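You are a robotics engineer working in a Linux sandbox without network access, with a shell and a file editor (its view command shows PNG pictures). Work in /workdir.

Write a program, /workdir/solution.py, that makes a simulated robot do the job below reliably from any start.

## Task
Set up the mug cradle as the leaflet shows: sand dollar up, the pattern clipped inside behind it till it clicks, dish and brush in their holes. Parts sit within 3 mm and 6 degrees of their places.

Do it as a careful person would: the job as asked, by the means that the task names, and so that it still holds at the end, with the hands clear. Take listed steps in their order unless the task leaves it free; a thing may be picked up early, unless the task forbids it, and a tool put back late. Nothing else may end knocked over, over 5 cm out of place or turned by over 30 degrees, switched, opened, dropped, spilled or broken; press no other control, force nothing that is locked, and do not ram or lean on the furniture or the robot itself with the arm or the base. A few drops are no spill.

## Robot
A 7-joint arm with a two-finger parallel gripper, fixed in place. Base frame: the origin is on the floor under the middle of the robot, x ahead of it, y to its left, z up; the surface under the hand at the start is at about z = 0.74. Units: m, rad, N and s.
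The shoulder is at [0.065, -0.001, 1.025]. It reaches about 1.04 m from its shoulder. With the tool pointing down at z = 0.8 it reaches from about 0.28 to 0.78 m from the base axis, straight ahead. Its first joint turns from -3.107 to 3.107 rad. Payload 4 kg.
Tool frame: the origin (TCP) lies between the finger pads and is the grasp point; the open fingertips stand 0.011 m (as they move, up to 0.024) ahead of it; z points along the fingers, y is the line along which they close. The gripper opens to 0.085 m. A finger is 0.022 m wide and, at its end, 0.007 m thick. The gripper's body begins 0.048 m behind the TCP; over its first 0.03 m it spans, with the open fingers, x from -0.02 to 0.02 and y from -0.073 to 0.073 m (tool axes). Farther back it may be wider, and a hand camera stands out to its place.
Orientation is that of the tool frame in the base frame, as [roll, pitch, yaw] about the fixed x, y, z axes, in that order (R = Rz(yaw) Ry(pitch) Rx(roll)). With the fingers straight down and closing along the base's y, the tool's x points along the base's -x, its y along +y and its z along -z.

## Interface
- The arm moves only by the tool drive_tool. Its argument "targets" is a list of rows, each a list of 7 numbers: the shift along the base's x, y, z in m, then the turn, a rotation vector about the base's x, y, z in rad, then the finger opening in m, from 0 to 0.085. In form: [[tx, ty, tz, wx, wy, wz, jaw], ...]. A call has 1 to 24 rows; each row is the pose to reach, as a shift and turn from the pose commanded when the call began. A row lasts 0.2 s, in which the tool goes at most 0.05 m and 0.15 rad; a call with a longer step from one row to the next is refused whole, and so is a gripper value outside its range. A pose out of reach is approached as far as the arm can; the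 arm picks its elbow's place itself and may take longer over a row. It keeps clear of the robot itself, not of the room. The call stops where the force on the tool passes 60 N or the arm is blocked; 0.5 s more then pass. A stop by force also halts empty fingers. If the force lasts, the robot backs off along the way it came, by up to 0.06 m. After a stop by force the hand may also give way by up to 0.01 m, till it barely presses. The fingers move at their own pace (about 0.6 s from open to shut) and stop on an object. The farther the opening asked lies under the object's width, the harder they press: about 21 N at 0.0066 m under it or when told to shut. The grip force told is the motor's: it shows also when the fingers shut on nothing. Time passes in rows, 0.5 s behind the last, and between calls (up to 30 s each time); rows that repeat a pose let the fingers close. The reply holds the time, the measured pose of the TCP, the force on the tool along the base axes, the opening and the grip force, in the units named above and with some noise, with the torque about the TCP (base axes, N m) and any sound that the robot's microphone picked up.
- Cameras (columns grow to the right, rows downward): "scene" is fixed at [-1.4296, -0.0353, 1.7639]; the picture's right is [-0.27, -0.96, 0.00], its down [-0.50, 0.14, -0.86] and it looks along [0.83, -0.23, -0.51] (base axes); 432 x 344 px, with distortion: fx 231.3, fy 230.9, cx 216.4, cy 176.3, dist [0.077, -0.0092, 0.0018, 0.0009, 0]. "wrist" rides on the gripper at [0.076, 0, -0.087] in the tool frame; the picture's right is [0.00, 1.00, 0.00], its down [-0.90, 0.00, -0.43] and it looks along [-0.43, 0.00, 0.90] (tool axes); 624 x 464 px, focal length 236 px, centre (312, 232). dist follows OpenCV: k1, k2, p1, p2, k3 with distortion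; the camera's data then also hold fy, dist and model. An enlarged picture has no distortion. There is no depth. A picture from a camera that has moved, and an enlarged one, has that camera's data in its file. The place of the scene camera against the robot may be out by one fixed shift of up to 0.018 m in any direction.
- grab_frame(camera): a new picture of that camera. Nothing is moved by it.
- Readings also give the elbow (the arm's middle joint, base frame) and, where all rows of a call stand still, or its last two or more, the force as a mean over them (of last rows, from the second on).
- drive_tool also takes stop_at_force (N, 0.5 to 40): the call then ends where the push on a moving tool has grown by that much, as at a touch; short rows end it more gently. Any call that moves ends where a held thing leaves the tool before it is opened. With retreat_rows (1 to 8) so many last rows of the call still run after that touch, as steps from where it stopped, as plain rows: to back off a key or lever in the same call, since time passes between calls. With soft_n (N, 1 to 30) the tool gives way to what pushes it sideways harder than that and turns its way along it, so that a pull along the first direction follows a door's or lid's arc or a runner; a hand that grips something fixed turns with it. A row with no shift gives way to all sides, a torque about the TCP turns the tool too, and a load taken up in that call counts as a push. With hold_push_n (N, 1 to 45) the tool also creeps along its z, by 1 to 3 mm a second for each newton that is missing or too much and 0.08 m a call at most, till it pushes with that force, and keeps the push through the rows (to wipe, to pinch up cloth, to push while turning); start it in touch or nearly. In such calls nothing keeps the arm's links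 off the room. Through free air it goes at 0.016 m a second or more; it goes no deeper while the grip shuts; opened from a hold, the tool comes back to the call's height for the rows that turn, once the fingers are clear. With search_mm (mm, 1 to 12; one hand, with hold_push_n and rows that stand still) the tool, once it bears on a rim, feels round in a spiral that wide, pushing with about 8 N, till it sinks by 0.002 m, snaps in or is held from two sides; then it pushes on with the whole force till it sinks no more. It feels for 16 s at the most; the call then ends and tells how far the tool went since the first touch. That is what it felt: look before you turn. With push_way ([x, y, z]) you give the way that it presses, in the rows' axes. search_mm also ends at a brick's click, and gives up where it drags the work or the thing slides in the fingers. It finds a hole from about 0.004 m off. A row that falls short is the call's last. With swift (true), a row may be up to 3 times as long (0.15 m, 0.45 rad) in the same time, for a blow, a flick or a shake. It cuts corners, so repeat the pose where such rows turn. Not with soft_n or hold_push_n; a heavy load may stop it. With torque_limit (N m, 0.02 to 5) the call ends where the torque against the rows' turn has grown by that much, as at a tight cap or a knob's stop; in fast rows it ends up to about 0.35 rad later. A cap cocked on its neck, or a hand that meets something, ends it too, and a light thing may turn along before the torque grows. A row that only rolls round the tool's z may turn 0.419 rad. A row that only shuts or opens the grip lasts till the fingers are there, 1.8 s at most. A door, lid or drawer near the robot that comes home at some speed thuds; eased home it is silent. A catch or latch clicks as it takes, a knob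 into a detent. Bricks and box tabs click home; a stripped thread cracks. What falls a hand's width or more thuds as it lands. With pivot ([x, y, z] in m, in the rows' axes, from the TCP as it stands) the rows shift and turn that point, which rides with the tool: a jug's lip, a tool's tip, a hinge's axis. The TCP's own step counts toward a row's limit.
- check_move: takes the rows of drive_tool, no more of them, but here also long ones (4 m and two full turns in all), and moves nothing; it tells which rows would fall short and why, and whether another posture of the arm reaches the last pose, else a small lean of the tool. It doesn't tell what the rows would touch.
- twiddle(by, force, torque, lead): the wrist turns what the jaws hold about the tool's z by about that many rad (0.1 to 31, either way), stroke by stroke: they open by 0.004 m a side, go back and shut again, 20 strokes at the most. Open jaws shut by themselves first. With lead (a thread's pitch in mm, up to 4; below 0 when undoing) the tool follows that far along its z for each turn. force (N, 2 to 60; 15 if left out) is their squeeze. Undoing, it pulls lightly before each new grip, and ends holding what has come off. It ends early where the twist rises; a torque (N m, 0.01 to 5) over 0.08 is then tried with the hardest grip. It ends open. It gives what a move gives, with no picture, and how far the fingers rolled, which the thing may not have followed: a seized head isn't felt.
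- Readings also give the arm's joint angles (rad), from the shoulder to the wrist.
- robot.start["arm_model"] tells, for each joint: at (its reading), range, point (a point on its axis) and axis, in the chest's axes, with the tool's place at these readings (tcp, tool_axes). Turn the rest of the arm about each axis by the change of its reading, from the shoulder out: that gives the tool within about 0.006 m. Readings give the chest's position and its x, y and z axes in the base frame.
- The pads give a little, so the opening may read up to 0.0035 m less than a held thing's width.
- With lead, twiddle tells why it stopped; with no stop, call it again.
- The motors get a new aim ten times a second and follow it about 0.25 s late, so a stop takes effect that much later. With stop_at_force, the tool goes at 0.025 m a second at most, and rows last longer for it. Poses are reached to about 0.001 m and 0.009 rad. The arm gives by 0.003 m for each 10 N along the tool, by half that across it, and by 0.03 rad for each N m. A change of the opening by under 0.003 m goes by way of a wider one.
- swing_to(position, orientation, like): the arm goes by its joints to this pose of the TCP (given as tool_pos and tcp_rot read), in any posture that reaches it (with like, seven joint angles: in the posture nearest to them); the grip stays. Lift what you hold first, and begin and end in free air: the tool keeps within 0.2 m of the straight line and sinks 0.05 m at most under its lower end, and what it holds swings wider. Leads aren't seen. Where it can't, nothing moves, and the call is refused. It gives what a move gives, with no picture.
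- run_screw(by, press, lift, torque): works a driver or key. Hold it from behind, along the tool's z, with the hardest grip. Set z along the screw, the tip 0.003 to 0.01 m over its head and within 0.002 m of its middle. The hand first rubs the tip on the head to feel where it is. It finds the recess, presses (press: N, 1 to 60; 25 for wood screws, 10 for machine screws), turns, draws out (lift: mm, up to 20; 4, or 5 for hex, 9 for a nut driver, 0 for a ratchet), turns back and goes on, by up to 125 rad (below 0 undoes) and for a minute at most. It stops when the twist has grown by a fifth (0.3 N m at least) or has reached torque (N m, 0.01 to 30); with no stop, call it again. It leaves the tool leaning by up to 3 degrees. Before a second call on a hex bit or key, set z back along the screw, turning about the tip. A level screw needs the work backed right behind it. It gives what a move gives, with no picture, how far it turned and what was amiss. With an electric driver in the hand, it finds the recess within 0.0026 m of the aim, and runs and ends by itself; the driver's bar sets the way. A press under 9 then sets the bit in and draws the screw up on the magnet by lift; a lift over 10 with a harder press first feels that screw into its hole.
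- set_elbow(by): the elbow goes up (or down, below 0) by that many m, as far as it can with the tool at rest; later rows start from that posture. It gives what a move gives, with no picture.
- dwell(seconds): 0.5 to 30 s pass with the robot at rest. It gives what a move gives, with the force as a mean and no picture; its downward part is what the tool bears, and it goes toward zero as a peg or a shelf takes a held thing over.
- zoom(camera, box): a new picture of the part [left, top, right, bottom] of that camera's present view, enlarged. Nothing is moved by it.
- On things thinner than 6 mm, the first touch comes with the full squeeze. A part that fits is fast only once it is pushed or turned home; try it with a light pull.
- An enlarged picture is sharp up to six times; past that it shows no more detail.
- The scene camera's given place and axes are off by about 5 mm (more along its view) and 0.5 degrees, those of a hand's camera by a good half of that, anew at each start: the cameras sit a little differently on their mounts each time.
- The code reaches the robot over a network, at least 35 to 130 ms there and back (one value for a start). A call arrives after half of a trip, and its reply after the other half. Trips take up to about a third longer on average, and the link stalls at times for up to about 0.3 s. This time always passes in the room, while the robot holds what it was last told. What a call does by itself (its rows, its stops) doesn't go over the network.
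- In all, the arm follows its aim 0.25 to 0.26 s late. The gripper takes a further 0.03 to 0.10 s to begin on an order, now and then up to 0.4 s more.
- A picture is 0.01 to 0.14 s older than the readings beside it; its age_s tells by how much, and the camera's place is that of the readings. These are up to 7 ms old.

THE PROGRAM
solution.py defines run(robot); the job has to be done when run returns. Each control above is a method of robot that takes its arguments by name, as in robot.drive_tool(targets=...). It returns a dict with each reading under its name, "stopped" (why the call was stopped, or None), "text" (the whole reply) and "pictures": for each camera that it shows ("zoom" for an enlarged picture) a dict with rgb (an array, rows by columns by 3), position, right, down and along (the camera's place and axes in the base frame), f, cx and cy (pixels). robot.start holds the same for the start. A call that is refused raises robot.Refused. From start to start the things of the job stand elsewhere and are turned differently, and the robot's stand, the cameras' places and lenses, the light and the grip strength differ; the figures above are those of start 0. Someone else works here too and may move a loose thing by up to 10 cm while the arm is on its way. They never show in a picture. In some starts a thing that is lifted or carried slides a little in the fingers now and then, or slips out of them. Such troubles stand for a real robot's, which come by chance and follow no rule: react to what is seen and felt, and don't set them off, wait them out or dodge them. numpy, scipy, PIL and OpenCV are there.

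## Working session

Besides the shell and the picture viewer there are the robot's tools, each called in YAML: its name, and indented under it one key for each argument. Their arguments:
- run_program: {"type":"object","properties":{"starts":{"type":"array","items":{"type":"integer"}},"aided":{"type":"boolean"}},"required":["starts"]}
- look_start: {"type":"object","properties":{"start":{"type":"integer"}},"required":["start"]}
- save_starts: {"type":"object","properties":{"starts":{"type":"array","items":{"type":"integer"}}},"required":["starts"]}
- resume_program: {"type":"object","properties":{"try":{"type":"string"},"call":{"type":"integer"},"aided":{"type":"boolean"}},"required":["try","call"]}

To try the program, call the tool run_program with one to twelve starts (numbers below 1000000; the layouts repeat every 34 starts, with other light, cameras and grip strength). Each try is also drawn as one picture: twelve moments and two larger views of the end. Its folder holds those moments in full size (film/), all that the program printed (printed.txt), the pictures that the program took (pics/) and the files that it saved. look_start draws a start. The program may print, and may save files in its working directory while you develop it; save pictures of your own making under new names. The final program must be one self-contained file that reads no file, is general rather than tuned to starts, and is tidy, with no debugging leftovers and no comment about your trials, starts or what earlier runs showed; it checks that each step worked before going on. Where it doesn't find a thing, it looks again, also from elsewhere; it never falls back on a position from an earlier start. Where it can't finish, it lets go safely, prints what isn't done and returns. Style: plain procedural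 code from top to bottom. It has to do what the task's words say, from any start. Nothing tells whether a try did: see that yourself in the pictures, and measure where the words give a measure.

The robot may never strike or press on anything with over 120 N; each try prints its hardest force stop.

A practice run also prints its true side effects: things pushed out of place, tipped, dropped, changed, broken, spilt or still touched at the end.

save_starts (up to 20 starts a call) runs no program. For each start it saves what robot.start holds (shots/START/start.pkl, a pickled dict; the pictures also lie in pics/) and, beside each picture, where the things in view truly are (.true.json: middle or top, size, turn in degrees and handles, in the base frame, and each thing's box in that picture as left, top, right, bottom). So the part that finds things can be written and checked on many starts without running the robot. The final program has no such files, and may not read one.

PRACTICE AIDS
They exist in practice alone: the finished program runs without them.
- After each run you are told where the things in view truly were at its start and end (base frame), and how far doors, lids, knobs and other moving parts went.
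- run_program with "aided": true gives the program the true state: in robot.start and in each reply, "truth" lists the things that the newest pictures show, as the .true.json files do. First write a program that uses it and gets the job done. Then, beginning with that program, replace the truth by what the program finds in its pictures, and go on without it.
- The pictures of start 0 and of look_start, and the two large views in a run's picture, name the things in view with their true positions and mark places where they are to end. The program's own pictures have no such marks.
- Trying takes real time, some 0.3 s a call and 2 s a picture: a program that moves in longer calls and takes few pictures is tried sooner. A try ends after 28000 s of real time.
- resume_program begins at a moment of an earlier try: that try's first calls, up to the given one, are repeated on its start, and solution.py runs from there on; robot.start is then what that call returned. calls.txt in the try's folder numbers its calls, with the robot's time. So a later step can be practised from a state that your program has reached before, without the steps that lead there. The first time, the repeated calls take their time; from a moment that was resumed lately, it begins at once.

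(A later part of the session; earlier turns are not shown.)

```bash
cd /workdir && cat src/56_spot.py src/60_travel.py src/65_survey.py
```

```text
# ---------------------------------------------------------------- finding loose parts

@cache
def marks(kind):
    """Points that should show a part's look, and points near it that should not."""
    if kind in ("mug", "dish"):
        radius, height = (RIM_RADIUS, MUG_HEIGHT) if kind == "mug" else (23.5 * MM, 24 * MM)
        return ring(radius, height, 48), ring(radius + 8 * MM, height, 48)
    points = np.random.default_rng(0).permutation(lattice(SHAPES[kind], 3 * MM, 10 * MM))
    depth = depth_outside(SHAPES[kind], points)
    return points[depth < -MM][:60], points[(depth > 4 * MM) & (depth < 10 * MM)][:90]


def evidence(view, kind, ground):
    """How much each point of a level grid looks like the part."""
    pixels = project(view, ground)
    rgb = sample(view["rgb"], pixels)
    disc = cv2.getStructuringElement(cv2.MORPH_ELLIPSE, (5, 5))
    if kind == "mug":
        like = ramp(cv2.morphologyEx(np.log(rgb.mean(2) + 20), cv2.MORPH_BLACKHAT, disc), 0.03, 0.25)
    elif kind == "dish":
        like = ramp(cv2.morphologyEx(np.log(rgb[..., 2] + 20), cv2.MORPH_TOPHAT, disc), 0.02, 0.15)
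    else:
        like = likeness(kind, rgb)
    return np.where(sample(view["free"], pixels) > 0.99, like, np.float32(0.3))


def spot(views, kind, rest, middle, half):
    """The place near middle where a part, resting in the given way, suits all views best, with its score."""
    cell, layer = 2 * MM, 5 * MM
    inside, outside = (apply(rest, points) for points in marks(kind))
    points, centre = np.vstack([inside, outside]), inside.mean(0)
    weights = np.r_[np.full(len(inside), 1 / len(inside)), np.full(len(outside), -1 / len(outside))]
    border = int(np.linalg.norm((points - centre)[:, :2], axis=1).max() / cell) + 2
    ground = level_grid(np.r_[middle[:2], state["table"] + centre[2]], half + border * cell, cell)
    levels = np.round((points[:, 2] - centre[2]) / layer).astype(int)
    volume = {k: np.sort([evidence(view, kind, ground + Z * k * layer) for view in views], 0)[:-1].mean(0) for k in set(levels)}
    size, best = len(ground) - 2 * border, (-np.inf, None)
    turns = 360 if abs(rest[2, 2]) < 0.7 else 180 if kind == "saddle" else 1
    for degrees in range(0, turns, 5):
        spin = turn(Z * degrees * DEG) @ shift(-centre)
        cells = np.round(apply(spin, points)[:, :2] / cell).astype(int) + border
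        score = sum(w * volume[k][y:y + size, x:x + size] for w, k, (x, y) in zip(weights, levels, cells))
        _, top, _, (column, row) = cv2.minMaxLoc(score)
        if top > best[0]:
            best = (top, shift(ground[row + border, column + border]) @ spin @ rest)
    return best


def spot_fallen(views, kind, middle, half):
    """Poses near middle, however tilted, in which a part suits all views best, with their scores."""
    random = np.random.default_rng(0)
    inside, outside = marks(kind)
    points, centre = np.vstack([inside, outside]), inside.mean(0)
    weights = np.r_[np.full(len(inside), 1 / len(inside)), np.full(len(outside), -0.7 / len(outside))]
    images = [np.where(view["free"] > 0.99, likeness(kind, view["rgb"]), np.float32(0.3)) for view in views]

    def looks(spots):
        return np.array([sample(image, project(view, spots)) for view, image in zip(views, images)])

    def score(places, turns):
        each = looks(places[:, None] + (points - centre) @ turns.transpose(0, 2, 1)) @ weights
        return (each.mean(0) + each.min(0)) / 2

    ground = level_grid(np.r_[middle[:2], state["table"]], half, 4 * MM)
    space = np.vstack([ground + Z * height * MM for height in range(5, 100, 6)])
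    seeds = space.reshape(-1, 3)[np.argsort(-looks(space).sum(0).ravel() - 0.3 * random.random(space.size // 3))[:1500]]
    places, turns = np.repeat(seeds, 6, 0), Rotation.random(6 * len(seeds), random).as_matrix()
    keep = np.argsort(-score(places, turns))[:200]
    places, turns = places[keep], turns[keep]
    scores = score(places, turns)
    for stride in np.geomspace(8 * MM, 0.5 * MM, 160):
        new_places = places + random.normal(0, stride, places.shape)
        new_turns = Rotation.from_rotvec(random.normal(0, 40 * stride, places.shape)).as_matrix() @ turns
        new_scores = score(new_places, new_turns)
        better = new_scores > scores
        places[better], turns[better], scores[better] = new_places[better], new_turns[better], new_scores[better]
    found = []
    for k in np.argsort(-scores):
        pose = frame(places[k], turns[k, :, 2], turns[k, :, 0]) @ shift(-centre)
        if len(found) < 4 and all(gap(pose, other)[0] > 0.015 for _, other in found):
            found.append((scores[k], pose))
    return found


def face_handle(view, pose):
    """Turns a standing mug's pose to its handle, a narrow band with two edges when seen from above."""
    angles = np.arange(720) * 0.5 * DEG
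    arch = np.column_stack([np.interp(np.arange(0.5, 4, 0.15), np.arange(5), column[:5]) for column in HANDLE.T])
    spine = arch[:, 0, None] * heading(angles)[:, None] + arch[:, 2, None] * Z
    sides = []
    for side in (-1, 1):
        across = side * heading(angles + np.pi / 2)[:, None] * MM
        edge, near, far = (np.log(sample(view["rgb"], project(view, apply(pose, spine + across * d))) + 20) for d in (4, 6.5, 9))
        sides.append(np.clip(np.linalg.norm(edge - near, axis=2) - np.linalg.norm(far - near, axis=2), 0, 0.5))
    score = gaussian_filter1d(np.sqrt(sides[0] * sides[1]).mean(1), 1.5, mode="wrap")
    return pose @ turn(Z * angles[np.argmax(score)])


def refine(views, kind, pose):
    """Fits a part that was spotted; the clip is tried facing every way."""
    if kind == "mug":
        pose, share = fit_part(views, kind, pose, (5, 5, 0.5, 0.2, 0.2, 0))
        return face_handle(max(views, key=lambda v: towards_camera(v, pose, Z * MUG_HEIGHT)[2]), pose), share
    if kind == "clip":
        block = shift(apply(pose, Z * 9 * MM))
        guesses = [block @ turn(Z * degrees * DEG) @ inverse(block) @ pose for degrees in range(0, 360, 30)]
        return max((fit_part(views, kind, guess, (3, 3, 1, 1, 1, 15)) for guess in guesses), key=lambda fit: fit[1])
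    lean = 0.3 if kind == "dish" else 4
    return fit_part(views, kind, pose, (5, 5, 5, lean, lean, 5 * (kind == "saddle")))


def detect(views, name, middle, half):
    """Looks for a part near middle; notes its pose and tells whether it was found."""
    kind, fits = KINDS[name], []
    views = [uncovered(view, [other for other in KINDS if other == name or KINDS[other] != kind]) for view in views]
    spots = sorted((spot(views, kind, rest, middle, half) for rest in RESTS[kind]), key=lambda found: -found[0])
    for score, guess in spots[:2]:
        if score > 0.25:
            pose, share = refine(views, kind, guess)
            dbg("detect", name, score, pose, share)
            if share > 0.45:
                fits.append((score + share, pose))
    if fits:
        state["seen"][name] = max(fits, key=lambda fit: fit[0])[1]
        state["lost"].discard(name)
    return bool(fits)


# ---------------------------------------------------------------- moving through free air

def obstacles(skip=()):
    clouds = [apply(pose, surface_points(KINDS[name])) for name, pose in state["seen"].items() if name not in skip]
    return np.vstack(clouds + [np.zeros((1, 3))])


def hand_boxes(opening):
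    """Boxes round fingers, knuckles, palm, camera and wrist, as low and high corners in the tool frame."""
    half, tip = opening / 2, fingertip(opening)
    wide = 0.06 + 0.15 * opening
    return np.array([[(-0.011, half, tip - 0.04), (0.011, half + 0.011, tip)],
                     [(-0.011, -half - 0.011, tip - 0.04), (0.011, -half, tip)],
                     [(-0.018, half, -0.048), (0.018, half + 0.031, tip - 0.038)],
                     [(-0.018, -half - 0.031, -0.048), (0.018, -half, tip - 0.038)],
                     [(-0.02, -wide, -0.11), (0.02, wide, -0.048)],
                     [(-0.038, -0.045, -0.15), (0.038, 0.045, -0.075)],
                     [(0.03, -0.045, -0.135), (0.098, 0.045, -0.075)],
                     [(-0.045, -0.045, -0.36), (0.045, 0.045, -0.15)]])


def headroom(points):
    """The height of points over the boards, and over the leaflet that leans behind the cradle."""
    offset = points - state["middle"]
    behind, aside = offset @ state["back"], offset @ np.cross(Z, state["back"])
    leaflet = np.clip((behind - 0.16) * 1.37, 0, 0.28) * (abs(aside) < 0.28)
    return points[..., 2] - state["table"] - np.maximum(leaflet, BOARD_THICK)


def clearance(tool, opening, cloud):
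    """How far the hand stays from the cloud and from what lies under it; the fingers may come 8 mm nearer."""
    boxes = hand_boxes(opening)
    corners = boxes[:, np.indices((2, 2, 2)).reshape(3, -1).T, np.arange(3)]
    room = np.minimum(box_distances(boxes, apply(inverse(tool), cloud)), headroom(apply(tool, corners)).min(1))
    return min(room[:2].min() + 8 * MM, room[2:].min())


def loaded_clearance(tool, cloud):
    """The clearance of the hand together with what it holds."""
    room = clearance(tool, max(state["opening"], state["jaw"]), cloud)
    if state["held"]:
        load, part = surface_points(KINDS[state["held"]]), tool @ state["grip"]
        bounds = np.array([[piece.min(0), piece.max(0)] for piece in body(KINDS[state["held"]])])
        room = min(room, box_distances(bounds, apply(inverse(part), cloud)).min(), headroom(apply(part, load)).min())
    return room


def path_clearance(path):
    cloud = obstacles()
    return np.array([loaded_clearance(forward(joints)[0], cloud) for joints in path])


def raised(joints, height):
    """A posture like the given one with the TCP at least that high, drawn in or out as reach demands."""
    tool = forward(joints)[0]
    if tool[2, 3] >= height:
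        return joints
    outward = unit((tool[:3, 3] - state["shoulder"]) * [1, 1, 0])
    for pull in (0, -0.03, 0.03, -0.06, 0.06, -0.1, -0.15):
        found = solve_joints(shift(Z * (height - tool[2, 3]) + outward * pull) @ tool, joints)
        if found is not None and found[3] > 0.3:
            return found
    return joints


def joint_path(corners, pace):
    """Postures through the corners, a row apart, with a gentle start and end."""
    fine = np.vstack([np.linspace(a, b, 12) for a, b in zip(corners, corners[1:])])
    tools = [forward(joints)[0] for joints in fine]
    steps = np.array([gap(a, b) for a, b in zip(tools, tools[1:])]) / [0.044, 0.135]
    rows = np.r_[0, np.cumsum(np.maximum(steps.max(1), abs(np.diff(fine, axis=0)).max(1) / 0.15))] / pace
    count = int(np.ceil(rows[-1])) + 2
    speed = np.minimum(1, np.minimum(np.arange(1, count + 1), np.arange(count, 0, -1)) / 3)
    marks = np.cumsum(speed) / speed.sum() * rows[-1]
    return np.column_stack([np.interp(marks, rows, column) for column in fine.T])


def swing(robot, poses, path):
    """Follows a path by the joints, in stages; one that the robot refuses is left out."""
    for row in np.linspace(-1, len(path) - 1, len(path) // 8 + 2).astype(int)[1:]:
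        orientation = Rotation.from_matrix(poses[row][:3, :3]).as_euler("xyz").tolist()
        try:
            reply = note(robot.swing_to(position=poses[row][:3, 3].tolist(), orientation=orientation, like=path[row].tolist()))
        except robot.Refused:
            continue
        state["aim"] = state["tool"] if reply["stopped"] else poses[row]
        check_hold(reply)
        if reply["stopped"]:
            raise Trouble("the arm met something on its way")


def travel(robot, pose, joints):
    """Takes the tool over everything on the table to a pose, arriving in the given posture."""
    start, best = state["joints"], (-1, None)
    ends = path_clearance([start, joints])
    for height in (0, 0.2, 0.26, 0.32, 0.38):
        level = state["table"] + height
        path = joint_path([start, raised(start, level), raised(joints, level), joints], 0.8 if state["held"] else 1)
        tips = np.array([forward(q)[0][:3, 3] for q in path])
        away = np.linalg.norm(tips[:, None] - [state["tool"][:3, 3], pose[:3, 3]], axis=2)
        margin = np.min(path_clearance(path) - np.minimum(0.04, (ends + 0.2 * away).min(1) - 0.003))
        if margin > best[0]:
            best = (margin, path)
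        if margin > 0:
            break
    path = best[1]
    poses = [forward(q)[0] for q in path[:-1]] + [pose]
    dbg("travel", len(path), height, best[0], joints)
    if start[5] * joints[5] < 0:
        swing(robot, poses, path)
    elif drive(robot, poses + [pose] * 2)["stopped"]:
        raise Trouble("the arm met something on its way")
    elif gap(state["tool"], pose) @ np.array([1, 0.1]) > 0.006 or abs(state["joints"] - joints)[4:].max() > 2:
        nearest = int(np.argmin([gap(state["tool"], p) @ np.array([1, 0.3]) for p in poses]))
        swing(robot, poses[nearest:], path[nearest:])


def effort(joints, origin):
    """The cost of going to a posture from another."""
    return strain(joints) + 0.15 * abs(joints - origin).max() + 0.6 * (joints[5] * origin[5] < 0)


def look_from(robot, place, target, roll=None):
    """Brings the camera to a place, or as near to it as it reaches, facing the target."""
    sight = inverse(frame(state["eye"][:3, 3], [-0.2, 0, 1], X))
    cloud, best = obstacles(), (np.inf, None, None)
    for pull in (0, 0.04, -0.04, 0.08, -0.08, 0.12, 0.18, -0.14, 0.26):
        origin = place - heading(bearing(place)) * pull
        for angle in np.arange(-180, 180, 20) * DEG:
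            cost = 12 * abs(pull) + (0 if roll is None else abs(angle - roll))
            tool = frame(origin, target - origin, heading(bearing(place) + angle)) @ sight
            if cost < best[0] and loaded_clearance(tool, cloud) > 0.03:
                for joints in postures(tool):
                    best = min(best, (cost + effort(joints, state["joints"]), tool, joints), key=lambda way: way[0])
    if best[1] is None:
        raise Trouble("no place to look from is in reach")
    travel(robot, best[1], best[2])


# ---------------------------------------------------------------- looking round

def base_corners():
    return apply(state["base"], box((-0.15, 0.15), (-0.12, 0.12), (0,)))


def part_corners(name, pose, margin=0.015):
    points = np.vstack(body(KINDS[name]))
    return apply(pose, box(*zip(points.min(0) - margin, points.max(0) + margin)))


def area(middle, half):
    return np.r_[middle[:2], state["table"]] + np.vstack([ring(half, 0), ring(half, 0.11)])


def look_round(robot, middle, height, points):
    """Three pictures of the points: from either side of the middle and from that high over it."""
    side = np.cross(Z, heading(bearing(middle)))
    side *= 1 if (state["tool"][:3, 3] - middle) @ side > 0 else -1
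    views = []
    for lean in (1, 0, -1):
        offset = 0.6 * lean * side - 0.25 * abs(lean) * heading(bearing(middle)) + Z
        look_from(robot, middle + height * offset, middle)
        views.append(snap(robot, points))
    return views


def overview(robot, middle):
    """A wide picture from high up, with the row of boards running across it."""
    look_from(robot, middle - 0.1 * heading(bearing(middle)) + 0.48 * Z, middle, 0)
    return snap(robot)


def first_sight(robot):
    """Looks for the cradle base until it is seen; gives a wide picture with the base in its middle."""
    first = bearing(state["tool"][:3, 3])
    guesses = [heading(first + degrees * DEG) * 0.55 + Z * (TABLE + BASE_THICK) for degrees in (0, -35, 35, -70, 70)]
    pose, score = spot_base(snap(robot))
    for guess in [pose[:3, 3]] * (score > 0.5) + guesses:
        state.update(middle=guess, back=heading(bearing(guess)))
        view = overview(robot, guess)
        pose, share = fit_base([view], spot_base(view)[0])
        dbg("first sight", score, pose, share)
        if share > 0.55:
            state.update(base=pose, middle=pose[:3, 3], back=heading(bearing(pose[:3, 3])))
            return view if np.linalg.norm(pose[:3, 3] - guess) < 0.06 else overview(robot, pose[:3, 3])
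    raise Trouble("the cradle base is nowhere in sight")


def note_row():
    """The row of boards tells where the leaflet leans."""
    ends = [[state["seen"][name][:3, 3] for name in names if name in state["seen"]] for names in (PARTS[:4], PARTS[4:])]
    if all(ends):
        first, second = (np.mean(end, 0) for end in ends)
        back = unit(np.cross(first - second, Z))
        state.update(middle=np.r_[(first + second)[:2] / 2, TABLE + BASE_THICK], back=back * np.sign(back @ state["back"]))


def survey(robot):
    """Finds the base, from it the camera's true place on the hand, and the parts on the boards beside it."""
    first_sight(robot)
    middle, side = state["middle"], np.cross(Z, state["back"])
    boards = {way: middle + 0.32 * way * side + 0.02 * state["back"] for way in (-1, 1)}
    base_views = [snap(robot, base_corners())]
    board_views = {way: [snap(robot, area(board, 0.22))] for way, board in boards.items()}
    for way, board in boards.items():
        look_from(robot, middle + 0.14 * way * side + 0.28 * Z, middle, -way * 80 * DEG)
        base_views.append(snap(robot, base_corners()))
        look_from(robot, board - 0.06 * heading(bearing(board)) + 0.38 * Z, board, 0)
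        base_views.append(snap(robot, base_corners()))
        board_views[way].append(snap(robot, area(board, 0.22)))
    state["base"], share = fit_base(base_views, state["base"], (14, 10, 7, 4, 2, 1.5), calibrate=True)
    dbg("base", state["base"], share, state["eye"])
    if share < 0.6:
        raise Trouble("the pictures of the cradle base do not agree")
    wood = apply(state["base"], level_grid(np.zeros(3), 0.09, 0.01))
    colour = np.median(sample(base_views[0]["rgb"], project(base_views[0], wood)), (0, 1))
    state["gain"] = (WOOD / colour).astype(np.float32)
    for name in PARTS:
        for way in (1, -1) if KINDS[name] in ("saddle", "peg") else (-1, 1):
            if detect(board_views[way], name, boards[way], 0.22):
                break
    note_row()


def find(robot, name):
    """Looks for a part, first round its last place and then all over the table."""
    side = np.cross(Z, state["back"])
    places = [state["middle"] + aside * side + behind * state["back"]
              for aside, behind in ((0.32, 0.04), (-0.32, 0.04), (0, 0), (0.5, -0.15), (-0.5, -0.15), (0, -0.15))]
    if name in state["seen"]:
        places.insert(0, state["seen"][name][:3, 3])
    state["lost"].add(name)
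    for place in places:
        place = np.r_[place[:2], state["table"] + 0.04]
        if detect(look_round(robot, place, 0.33, area(place, 0.2)), name, place, 0.2):
            return
    raise Trouble(f"the {name} is nowhere in sight")


def study(robot, name):
    """Takes a close look at a loose part; tells whether it is still there."""
    pose = state["seen"][name]
    middle = apply(pose, marks(KINDS[name])[0].mean(0))
    points = area(middle, 0.11) if name == "mug" else part_corners(name, pose, 0.025)
    return detect(look_round(robot, middle, 0.22, points), name, middle, 0.05)


def note_clip_stand():
    """The clip hangs on a steel tongue, or stands on its card and leans on that tongue."""
    clip = state["seen"]["clip"]
    hung = clip[2, 3] > state["table"] + STAND_HEIGHT - 8 * MM
    top = clip[:3, 3] - clip[:3, 1] * (0 if hung else 9.5 * MM)
    state["seen"].setdefault("clip stand", frame([*top[:2], state["table"] + STAND_HEIGHT], Z, clip[:3, 0]))


def move_base(pose):
    """Notes a new pose of the base, and of the parts that it carries."""
    for name, part in state["seen"].items():
        if np.all(abs(apply(inverse(state["base"]), part[:3, 3])[:2]) < BASE_HALF):
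            state["seen"][name] = pose @ inverse(state["base"]) @ part
    state["base"] = pose


def track_base(views):
    """Tells whether the base is seen where expected; pictures from well above also correct its pose."""
    steep = max(towards_camera(view, state["base"], np.zeros(3))[2] for view in views) > 0.75
    pose, share = fit_base([uncovered(view) for view in views], state["base"], (6, 4, 2, 1.5) if steep else (2, 1.5))
    dbg("track base", steep, inverse(state["base"]) @ pose, share)
    if steep and share > 0.5:
        move_base(pose)
    return share > 0.5


def find_base(robot):
    middle = state["base"][:3, 3]
    views = look_round(robot, middle, 0.38, area(middle, 0.28))
    pose, share = max((fit_base(views, spot_base(view)[0], (10, 6, 4, 2, 1.5)) for view in views), key=lambda fit: fit[1])
    dbg("find base", pose, share)
    if share < 0.35:
        raise Trouble("the cradle base is nowhere in sight")
    move_base(pose)
```

```bash
cd /workdir && cat src/70_grips.py
```

```text
# ---------------------------------------------------------------- choosing a grip

def pinch(kind, point, approach, closing):
    """The tool's pose with the middle of its pads on a point of a part."""
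    return frame(point - approach * (fingertip(WIDTHS[kind]) - 0.0185), approach, np.cross(closing, approach))


def rim_grip(angle, slant, flip):
    """Pinches the mug's wall at that angle from the handle, leaning along the rim."""
    outward = heading(angle)
    along, up = np.cross(outward, Z), Z * np.cos(TAPER) + outward * np.sin(TAPER)
    point = (outward * RIM_RADIUS + Z * MUG_HEIGHT + along * 6.5 * MM * np.sin(slant)
             - up * 11 * MM * (np.cos(slant) - abs(np.sin(slant))))
    return frame(point, -up * np.cos(slant) - along * np.sin(slant), flip * (up * np.sin(slant) - along * np.cos(slant)))


def block_grip(corner, slant, flip):
    """Pinches the clip's block with the pads' lowest corner just over its underside."""
    approach, across = Y * np.sin(slant) - Z * np.cos(slant), Y * np.cos(slant) + Z * np.sin(slant)
    point = Y * corner + Z * 2.5 * MM + across * 0.011 - approach * fingertip(WIDTHS["clip"])
    return frame(point, approach, flip * across)


@cache
def grips(kind):
    """The ways to hold a part, as a cost and the tool's pose in the part's frame, the best first."""
    found = []
    if kind == "mug":
        for angle, way, cost in ((170, 1, 0), (185, 1, 0.1), (155, 1, 0.1), (200, 1, 0.4), (30, -1, 0.6)):
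            for slant in range(20, 71, 5):
                found += [(cost + ((slant - 40) / 20) ** 2 + 0.5 * (flip < 0), rim_grip(angle * DEG, way * slant * DEG, flip))
                          for flip in (1, -1)]
    elif kind == "clipped mug":
        found = [(cost, CLIP_SEAT @ grip) for cost, grip in grips("clip")]
    elif kind == "clip":
        face = box((0,), np.linspace(-6, 6, 13), np.linspace(2, 16, 15)) * MM
        for corner in (-9, -6, -3, 0, 3):
            for slant in (0, 10, 20, 30, 40, 50, 55, 60, 64, 68, 72, 76):
                for flip in (1, -1):
                    grip = block_grip(corner * MM, slant * DEG, flip)
                    x, _, z = apply(inverse(grip), face).T
                    missed = np.mean((abs(x) > 0.011) | (z > fingertip(WIDTHS[kind])))
                    found.append((2 * missed + ((slant - 40) / 30) ** 2 + 0.8 * (flip < 0), grip))
    else:
        for tilt in np.arange(-45, 46, 15) * DEG:
            approach = -Z * np.cos(tilt) + Y * np.sin(tilt)
            low = 0.0185 * np.cos(tilt) + 0.011 * abs(np.sin(tilt))
            points = {"saddle": [(0, -0.03, 0.04), (0, 0.03, 0.04)], "peg": [(0, 0, 0.0645)],
                      "brush": [(0, 0, 0.099)], "dish": [(0, 0, 0.0125 + low) - approach * Y * 0.0145]}[kind]
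            found += [(1.5 * tilt ** 2 + (0.6 if kind == "peg" else -0.2) * tilt + 0.9 * rank, pinch(kind, np.array(point), approach, X))
                      for rank, point in enumerate(points)]
    return sorted(found, key=lambda grip: grip[0])


def pushes():
    """The ways to set the shut fingertips on the upper edge of the clip's block, like grips."""
    found = []
    for slant in np.arange(40, 77, 4) * DEG:
        approach, across = Y * np.sin(slant) - Z * np.cos(slant), Y * np.cos(slant) + Z * np.sin(slant)
        point = np.array([0, -7, 17.6]) * MM - approach * fingertip(0)
        found += [(((slant - 56 * DEG) / 0.35) ** 2 + 0.5 * (flip < 0), frame(point, approach, flip * across)) for flip in (1, -1)]
    return sorted(found, key=lambda push: push[0])


def likenesses(kind, pose):
    """The poses in which a part is the same as in the given one."""
    return [pose @ turn(Z * 2 * np.pi * k / SYMMETRY[kind]) for k in range(SYMMETRY[kind])]


def way_out(kind, pose):
    """Shifts that take the open hand off a part: first out of its grip, then up."""
    first = (pose[:3, 2] if kind in (*MUGS, "clip") else Z) * 0.03
    return [shift(first), shift(first + Z * (0.07 if kind == "brush" else 0.04))]


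def way_in(kind, seat):
    """Shifts at which a held part stops for a look on the way to its seat, the last one first."""
    return [shift((seat[:3, 2] if kind == "clip" else Z) * far) for far in (0.017, 0.08 if kind == "clip" else 0.07)]


def reach_options(kind, poses, grip, shifts, cloud):
    """The ways for the hand to be at a grip and at all shifts from it: cost, the part's pose, the last posture."""
    options = []
    for pose in poses:
        tools = [pose @ grip] + [eased(step @ pose @ grip) for step in shifts]
        room = min([clearance(tools[0], WIDTHS[kind], cloud)] + [clearance(tool, OPENINGS[kind], cloud) for tool in tools])
        for joints in postures(tools[0]) if room > 9 * MM else []:
            cost = 0.005 / room + strain(joints) + (0.3 / joints[3]) ** 6
            for tool in tools[1:]:
                joints = joints if joints is None else solve_joints(tool, joints)
            if joints is not None:
                options.append((cost, pose, joints))
    return options


def plan(name, pose, seat, choices):
    """The easiest of the grips that takes a part from a pose to a seat, with the postures over both."""
    kind, cloud, best = KINDS[name], obstacles([name]), {"cost": np.inf}
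    for cost, grip in choices:
        if cost + 0.5 > best["cost"]:
            break
        picks = reach_options(kind, likenesses(kind, pose), grip, way_out(kind, pose), cloud)
        places = picks and reach_options(kind, likenesses(kind, seat), grip, way_out(kind, seat) + way_in(kind, seat), cloud)
        for pick_cost, start, start_joints in picks:
            for place_cost, end, end_joints in places:
                total = cost + pick_cost + place_cost + effort(start_joints, state["joints"]) + effort(end_joints, start_joints)
                if total < best["cost"]:
                    best = {"cost": total, "grip": grip, "start": start, "start joints": start_joints,
                            "end": inverse(state["base"]) @ end, "end joints": end_joints}
    if "grip" not in best:
        raise Trouble(f"the {name} cannot be gripped as it lies")
    return best
```

```bash
cd /workdir && cat src/80_steps.py
```

```text
# ---------------------------------------------------------------- picking and placing

def fit_resting(views, name, pose):
    """Fits a part that rests about at a pose; a mug on the saddles can only slide along them and roll."""
    kind = KINDS[name]
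    views = [uncovered(view, [name, "clip stand", *(("mug", "clip") if name in ("mug", "clip") else ())]) for view in views]
    if on_saddles(name):
        return fit_part(views, kind, pose, (0.6, 0.3, 4, 0.3, 0.3, 3), pose)
    spin = 3 if kind not in MUGS and (SYMMETRY[kind] <= 2 or pose[2, 2] < 0.7) else 0
    return fit_part(views, kind, pose, (3, 3, 0, 0, 0, spin), shift(apply(pose, marks(kind)[0].mean(0))))


def look_at_part(robot, name, pose):
    """The corrected pose of a resting part, or None where it is not seen there."""
    fitted, share = fit_resting([snap(robot, part_corners(name, pose))], name, pose)
    dbg("look at", name, inverse(pose) @ fitted, share)
    return fitted if share > 0.4 and gap(pose, fitted)[0] < (0.012 if share > 0.7 else 0.006) else None


def come_over(robot, tool, joints):
    """Travels to a pose in a posture like the given one."""
    tool = eased(tool)
    joints = solve_joints(tool, joints)
    if joints is not None:
        travel(robot, tool, joints)
    if gap(state["tool"], tool) @ np.array([1, 0.1]) > 0.01:
        raise Trouble("the place is out of reach")


def back_off(robot, kind, pose):
    start = state["aim"]
    first, second = (eased(step @ start) for step in way_out(kind, pose))
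    drive(robot, line(start, first, 0.008) + line(first, second, 0.02) + [second] * 2)


def take(robot, name, way):
    """Takes hold of a part, checking by sight and by touch that it is where it was."""
    kind, pose, grip = KINDS[name], way["start"], way["grip"]
    near, far = way_out(kind, pose)
    state["jaw"] = OPENINGS[kind]
    come_over(robot, far @ pose @ grip, way["start joints"])
    seen = look_at_part(robot, name, pose)
    if seen is not None:
        move(robot, eased(near @ seen @ grip), 0.015)
        seen = None if feel(robot, seen @ grip) else look_at_part(robot, name, seen)
        if seen is not None:
            move(robot, true_aim(seen @ grip))
            set_jaw(robot, 0)
            dbg("gripped", state["opening"], state["force"])
            if abs(state["opening"] - WIDTHS[kind] + MM) > 3 * MM:
                set_jaw(robot, OPENINGS[kind])
                seen = None
        if seen is None:
            back_off(robot, kind, pose)
    if seen is None:
        state["lost"].add(name)
        raise Trouble(f"the {name} is not where it was")
    held = inverse(state["tool"]) @ seen
    state.update(held=name, grip=shift(-Y * (held @ grip)[1, 3]) @ held, origin=seen)
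    del state["seen"][name]


def look_in_hand(robot):
    """Corrects the place of the held mug or clip between the fingers, where it may have slid or sagged."""
    name, tool = state["held"], state["tool"]
    pose = tool @ state["grip"]
    view = snap(robot, part_corners(name, pose, 0.02))
    spread = (4, 0.3, 4, 0.3, 3, 0.3) if name == "clip" else (3, 1, 3, 2, 4, 2)
    fits = [fit_part([view], name, shift(-Z * drop) @ pose, spread, tool) for drop in (0, 6 * MM, 12 * MM)]
    fitted, share = max(fits, key=lambda fit: fit[1] - 15 * gap(fit[0], pose)[0])
    dbg("in hand", inverse(pose) @ fitted, share)
    if share > 0.4:
        state["grip"] = inverse(tool) @ fitted


def carry(robot, way):
    """Takes the held part to its first stop over the seat, following the base if that has been moved."""
    low, high = shift(Z * 0.016) @ state["aim"], eased(shift(Z * 0.07) @ state["aim"])
    drive(robot, line(state["aim"], low, 0.004) + line(low, high, 0.018))
    for _ in range(3):
        seat = state["base"] @ way["end"]
        come_over(robot, way_in(KINDS[state["held"]], seat)[1] @ seat @ inverse(state["grip"]), way["end joints"])
        if track_base([snap(robot, base_corners())]):
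            return
        find_base(robot)
    raise Trouble("the cradle base does not stay in its place")


def lower(robot, pose, start, force):
    """Lowers the held part from that high over a pose until it bears; gives where it stopped, from the pose."""
    tool = pose @ inverse(state["grip"])
    move(robot, true_aim(eased(shift(Z * start) @ tool)), 0.004)
    feel(robot, true_aim(eased(shift(Z * (start - MM)) @ tool)), force)
    feel(robot, true_aim(shift(-Z * 0.005) @ tool), force, 0.0017)
    return (state["tool"] @ state["grip"] - pose)[:3, 3]


def insert(robot, seat):
    """Feels the held part into its hole, trying after each touch on the rim where the hole is then likeliest.

    The first touch is beside the hole: it levels the part and tells how far it has slid down in the fingers.
    """
    across = unit(np.cross(state["tool"][:3, 1], Z))
    aside = np.cross(Z, across)
    offsets = level_grid(np.zeros(3), 9 * MM, 0.25 * MM)
    belief = (1 + (offsets @ across / (2.2 * MM)) ** 2) ** -1.5 * (1 + (offsets @ aside / (1.1 * MM)) ** 2) ** -2.5
    offset, start = aside * 5 * MM, 0.045
    for _ in range(32):
        stop = offset + lower(robot, shift(offset) @ seat, start, 4)
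        dbg("   tap", np.array([stop @ across, stop @ aside, stop[2]]) * 1e3, state["force"])
        if stop[2] < HOLE_DEPTH / 2:
            state["grip"] = inverse(state["tool"]) @ seat
            return
        slid = max(stop[2] - HOLE_DEPTH, 0)
        state["grip"] = shift(-state["tool"][2, :3] * slid) @ state["grip"]
        belief *= 1 - 0.95 * np.exp(-np.sum((offsets - stop)[..., :2] ** 2, 2) / (0.9 * MM) ** 2)
        offset, start = offsets.reshape(-1, 3)[np.argmax(cv2.GaussianBlur(belief, (0, 0), 2.5))], HOLE_DEPTH + 3 * MM
    raise Trouble(f"the {state['held']} does not go into its hole")


def bed_mug(robot):
    """Lowers the held mug onto the saddles, leaving room behind it if the clip is still to be pushed on."""
    seat = state["base"] @ SEATS["mug"] @ shift(Z * (0 if state["clicked"] else PUSH_ROOM))
    for height in (0.016, 0.012):
        look_in_hand(robot)
        arrive(robot, eased(shift(Z * height) @ seat @ inverse(state["grip"])), 0.008)
    look_in_hand(robot)
    stop = lower(robot, seat, 0.008, 6)
    dbg("   bed", stop @ state["base"][:3, :3] * 1e3, state["force"])
    if stop[2] > 8 * MM:
        raise Trouble("the mug does not come down onto its saddles")
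    state["grip"] = inverse(state["tool"]) @ seat


def release(robot):
    name, pose = state["held"], state["tool"] @ state["grip"]
    state["held"], state["seen"][name] = None, pose
    set_jaw(robot, min(state["opening"] + (0.01 if name == "mug" else 0.02), WIDE))
    back_off(robot, KINDS[name], pose)


def push_clip(robot, seat, grip, first, limit):
    """Pushes the clip along the mug till it clicks or the force is at the limit; gives how hard it bore down.

    It bears down twice as hard as it pushes, or the mug would slide. The first stroke is that many mm long.
    """
    def at(down, depth):
        return seat @ shift(np.array([0, down, -depth]) * MM) @ grip

    down, depth = first + 1, first - 1
    while True:
        drive(robot, line(state["aim"], at(down, depth), 0.0031) + [at(down, depth)] * 3)
        _, bearing_down, pushing = state["force"] @ seat[:3, :3] * [1, -1, 1]
        dbg("   push", depth, down, bearing_down, pushing, apply(inverse(seat), (state["tool"] @ inverse(grip))[:3, 3]) * 1e3)
        if state["clicked"] or max(pushing, bearing_down / 2 - 1.5, depth - 6) > limit or down > 8 + bearing_down:
            break
        share = np.clip(0.4 + (2 * pushing - bearing_down) / 9, 0.1, 0.9)
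        down, depth = down + 3 * share, depth + 3 * (1 - share)
    move(robot, at(-1, depth - 0.6 * pushing), 0.0025)
    return bearing_down


def look_at_mug(robot):
    mug = look_at_part(robot, "mug", state["seen"]["mug"])
    if mug is None:
        state["lost"].add("mug")
        raise Trouble("the mug is not where it was")
    state["seen"]["mug"] = mug


def hang_clip(robot):
    """Slides the card into the mug until the clip's leg is felt to bear on the outside of the wall."""
    near, far = way_in("clip", seat_of("clip"))
    for _ in range(3):
        look_in_hand(robot)
        for stop, low in ((far, 5 * MM), (near, 0)):
            look_at_mug(robot)
            arrive(robot, eased(stop @ seat_of("clip") @ shift(Y * low) @ CLIP_ENTRY @ inverse(state["grip"])), 0.01)
        look_in_hand(robot)
        seat, grip = seat_of("clip"), inverse(state["grip"])
        move(robot, seat @ shift(Z * 3 * MM) @ CLIP_ENTRY @ grip, 0.002)
        if push_clip(robot, seat, grip, 0.5, 3) > 3:
            return
        arrive(robot, near @ seat @ CLIP_ENTRY @ grip, 0.003)
        arrive(robot, eased(far @ seat @ grip), 0.008)
    raise Trouble("the clip does not go onto the rim")


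def click_clip(robot):
    """Pushes the hanging clip home with the shut fingertips, which also pushes the mug back a little."""
    seat = seat_of("clip")
    way = plan("clip", seat, seat, pushes())
    dbg("PLAN push", way["cost"], way["grip"], way["start joints"])
    come_over(robot, way_out("clip", seat)[1] @ seat @ way["grip"], way["start joints"])
    look_at_mug(robot)
    seat = seat_of("clip")
    if look_at_part(robot, "clip", seat) is None:
        state["lost"].add("clip")
        raise Trouble("the clip did not stay on the rim")
    state["jaw"] = 0
    ready = seat @ way["grip"] @ shift(-Z * 0.012)
    arrive(robot, ready)
    move(robot, ready @ shift(Z * 0.009), 0.003)
    push_clip(robot, seat, way["grip"], 8, 16)
    move(robot, ready, 0.003)
    state["jaw"] = OPENINGS["clip"]
    back_off(robot, "clip", seat)
    state["seen"]["mug"] = state["seen"]["mug"] @ shift(-Z * 3 * MM)
    look_at_mug(robot)
    state["seen"]["clip"] = seat_of("clip")
    if not state["clicked"]:
        raise Trouble("the clip does not click")


# ---------------------------------------------------------------- checking the work

def seat_of(name):
    return state["seen"]["mug"] @ CLIP_SEAT if name == "clip" else state["base"] @ SEATS[name]


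def near_seat(name, distance, angle, ahead=0):
    """Whether a part was last seen that near, in mm and degrees, to its place or to one ahead of it."""
    if name in state["lost"] or name not in state["seen"]:
        return False
    kind, pose = KINDS[name], state["seen"][name]
    seat = min(likenesses(kind, seat_of(name) @ shift(Z * ahead)), key=lambda twin: gap(twin, pose)[1])
    turned = gap(seat, pose)[1] if SYMMETRY[kind] <= 2 else angle_between(seat[:3, 2], pose[:3, 2])
    return np.linalg.norm(apply(pose - seat, np.vstack(SHAPES[kind]).mean(0))) < distance * MM and turned < angle * DEG


def on_saddles(name):
    return name in MUGS and near_seat(name, 20, 15)


def done(name):
    if name == "mug":
        return near_seat(name, 3.5, 4, PUSH_ROOM) or (on_saddles(name) and near_seat("clip", 8, 15))
    return name != "clip" and near_seat(name, 1.9 if name in MUGS else 3, 4)


def steps():
    """The leaflet's steps; mug and clip count as one thing for as long as the clip is fast."""
    seen, lost = state["seen"], state["lost"]
    old, new = MUGS if state["clicked"] else MUGS[::-1]
    if old in seen:
        seen[new] = seen.pop(old)
        seen["clip"] = seen[new] @ CLIP_SEAT
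        if old in lost:
            lost ^= {old, new}
    if not state["clicked"]:
        return PARTS
    seen.pop("clip", None)
    return [*PARTS[:4], "clipped mug", *PARTS[6:]]


def inspect(robot, names):
    """Measures from three sides how the named parts sit on the base; one that is hidden is left as it was seen."""
    for _ in range(3):
        middle = apply(state["base"], [-0.08, 0, 0.04])
        views = look_round(robot, middle, 0.3, np.vstack([base_corners()] + [part_corners(name, seat_of(name)) for name in names]))
        if track_base(views):
            break
        find_base(robot)
    for name in names:
        clear = [uncovered(view, [name]) for view in views]
        guess = state["seen"][name] if name in MUGS else seat_of(name)
        pose, share = fit_resting(views, name, guess) if name in MUGS else fit_part(clear, KINDS[name], guess, (0.5, 0.5, 1, 1, 1, 1))
        shown = sum(match["visible"] for view in clear for match in match_part(view, KINDS[name], guess, 3, state["base"][2, 3]))
        dbg("inspect", name, inverse(seat_of(name)) @ pose, share, shown)
        if share > 0.4:
            state["seen"][name] = pose
            state["lost"].discard(name)
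        elif shown > 30:
            state["lost"].add(name)


def install(robot, name):
    """One step of the leaflet."""
    if name in state["lost"]:
        find(robot, name)
        if done(name):
            return
    if name == "clip" and near_seat(name, 8, 15):
        return click_clip(robot)
    if name in ("mug", "clip") and state["seen"][name][2, 2] > 0.7 and not study(robot, name):
        state["lost"].add(name)
        raise Trouble(f"the {name} is not where it was")
    if name == "clip":
        note_clip_stand()
    way = plan(name, state["seen"][name], seat_of(name), grips(KINDS[name]))
    dbg("PLAN", name, way["cost"], way["grip"], way["start joints"], way["end joints"])
    bedded = on_saddles(name)
    take(robot, name, way)
    if bedded:
        arrive(robot, shift(Z * 0.014) @ state["aim"], 0.004)
    else:
        carry(robot, way)
    if name == "clip":
        hang_clip(robot)
    elif name in MUGS:
        bed_mug(robot)
    else:
        insert(robot, state["base"] @ way["end"])
    release(robot)
    if name == "clip":
        click_clip(robot)
    if name in (*MUGS, "clip", "brush") or look_at_part(robot, name, state["seen"][name]) is None:
        inspect(robot, [other for other in steps() if other != "clip" and near_seat(other, 20, 15)])


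def put_back(robot):
    """Sets the held part down where it was taken from."""
    tool = eased(shift(Z * 0.08) @ state["origin"] @ inverse(state["grip"]))
    travel(robot, tool, min(postures(tool), key=lambda joints: effort(joints, state["joints"])))
    look_in_hand(robot)
    feel(robot, shift(-Z * 0.005) @ state["origin"] @ inverse(state["grip"]), 3, 0.003)
    release(robot)


def run(robot):
    begin(robot)
    survey(robot)
    tries = dict.fromkeys(KINDS, 0)
    while True:
        name = next((name for name in steps() if not done(name)), None)
        if name is None or tries[name] == 3:
            break
        tries[name] += 1
        try:
            install(robot, name)
        except Trouble as trouble:
            dbg("TROUBLE", trouble)
            if state["held"]:
                put_back(robot)
            if "nowhere" in str(trouble):
                break
    print("not done:", [name for name in steps() if not done(name)])
```

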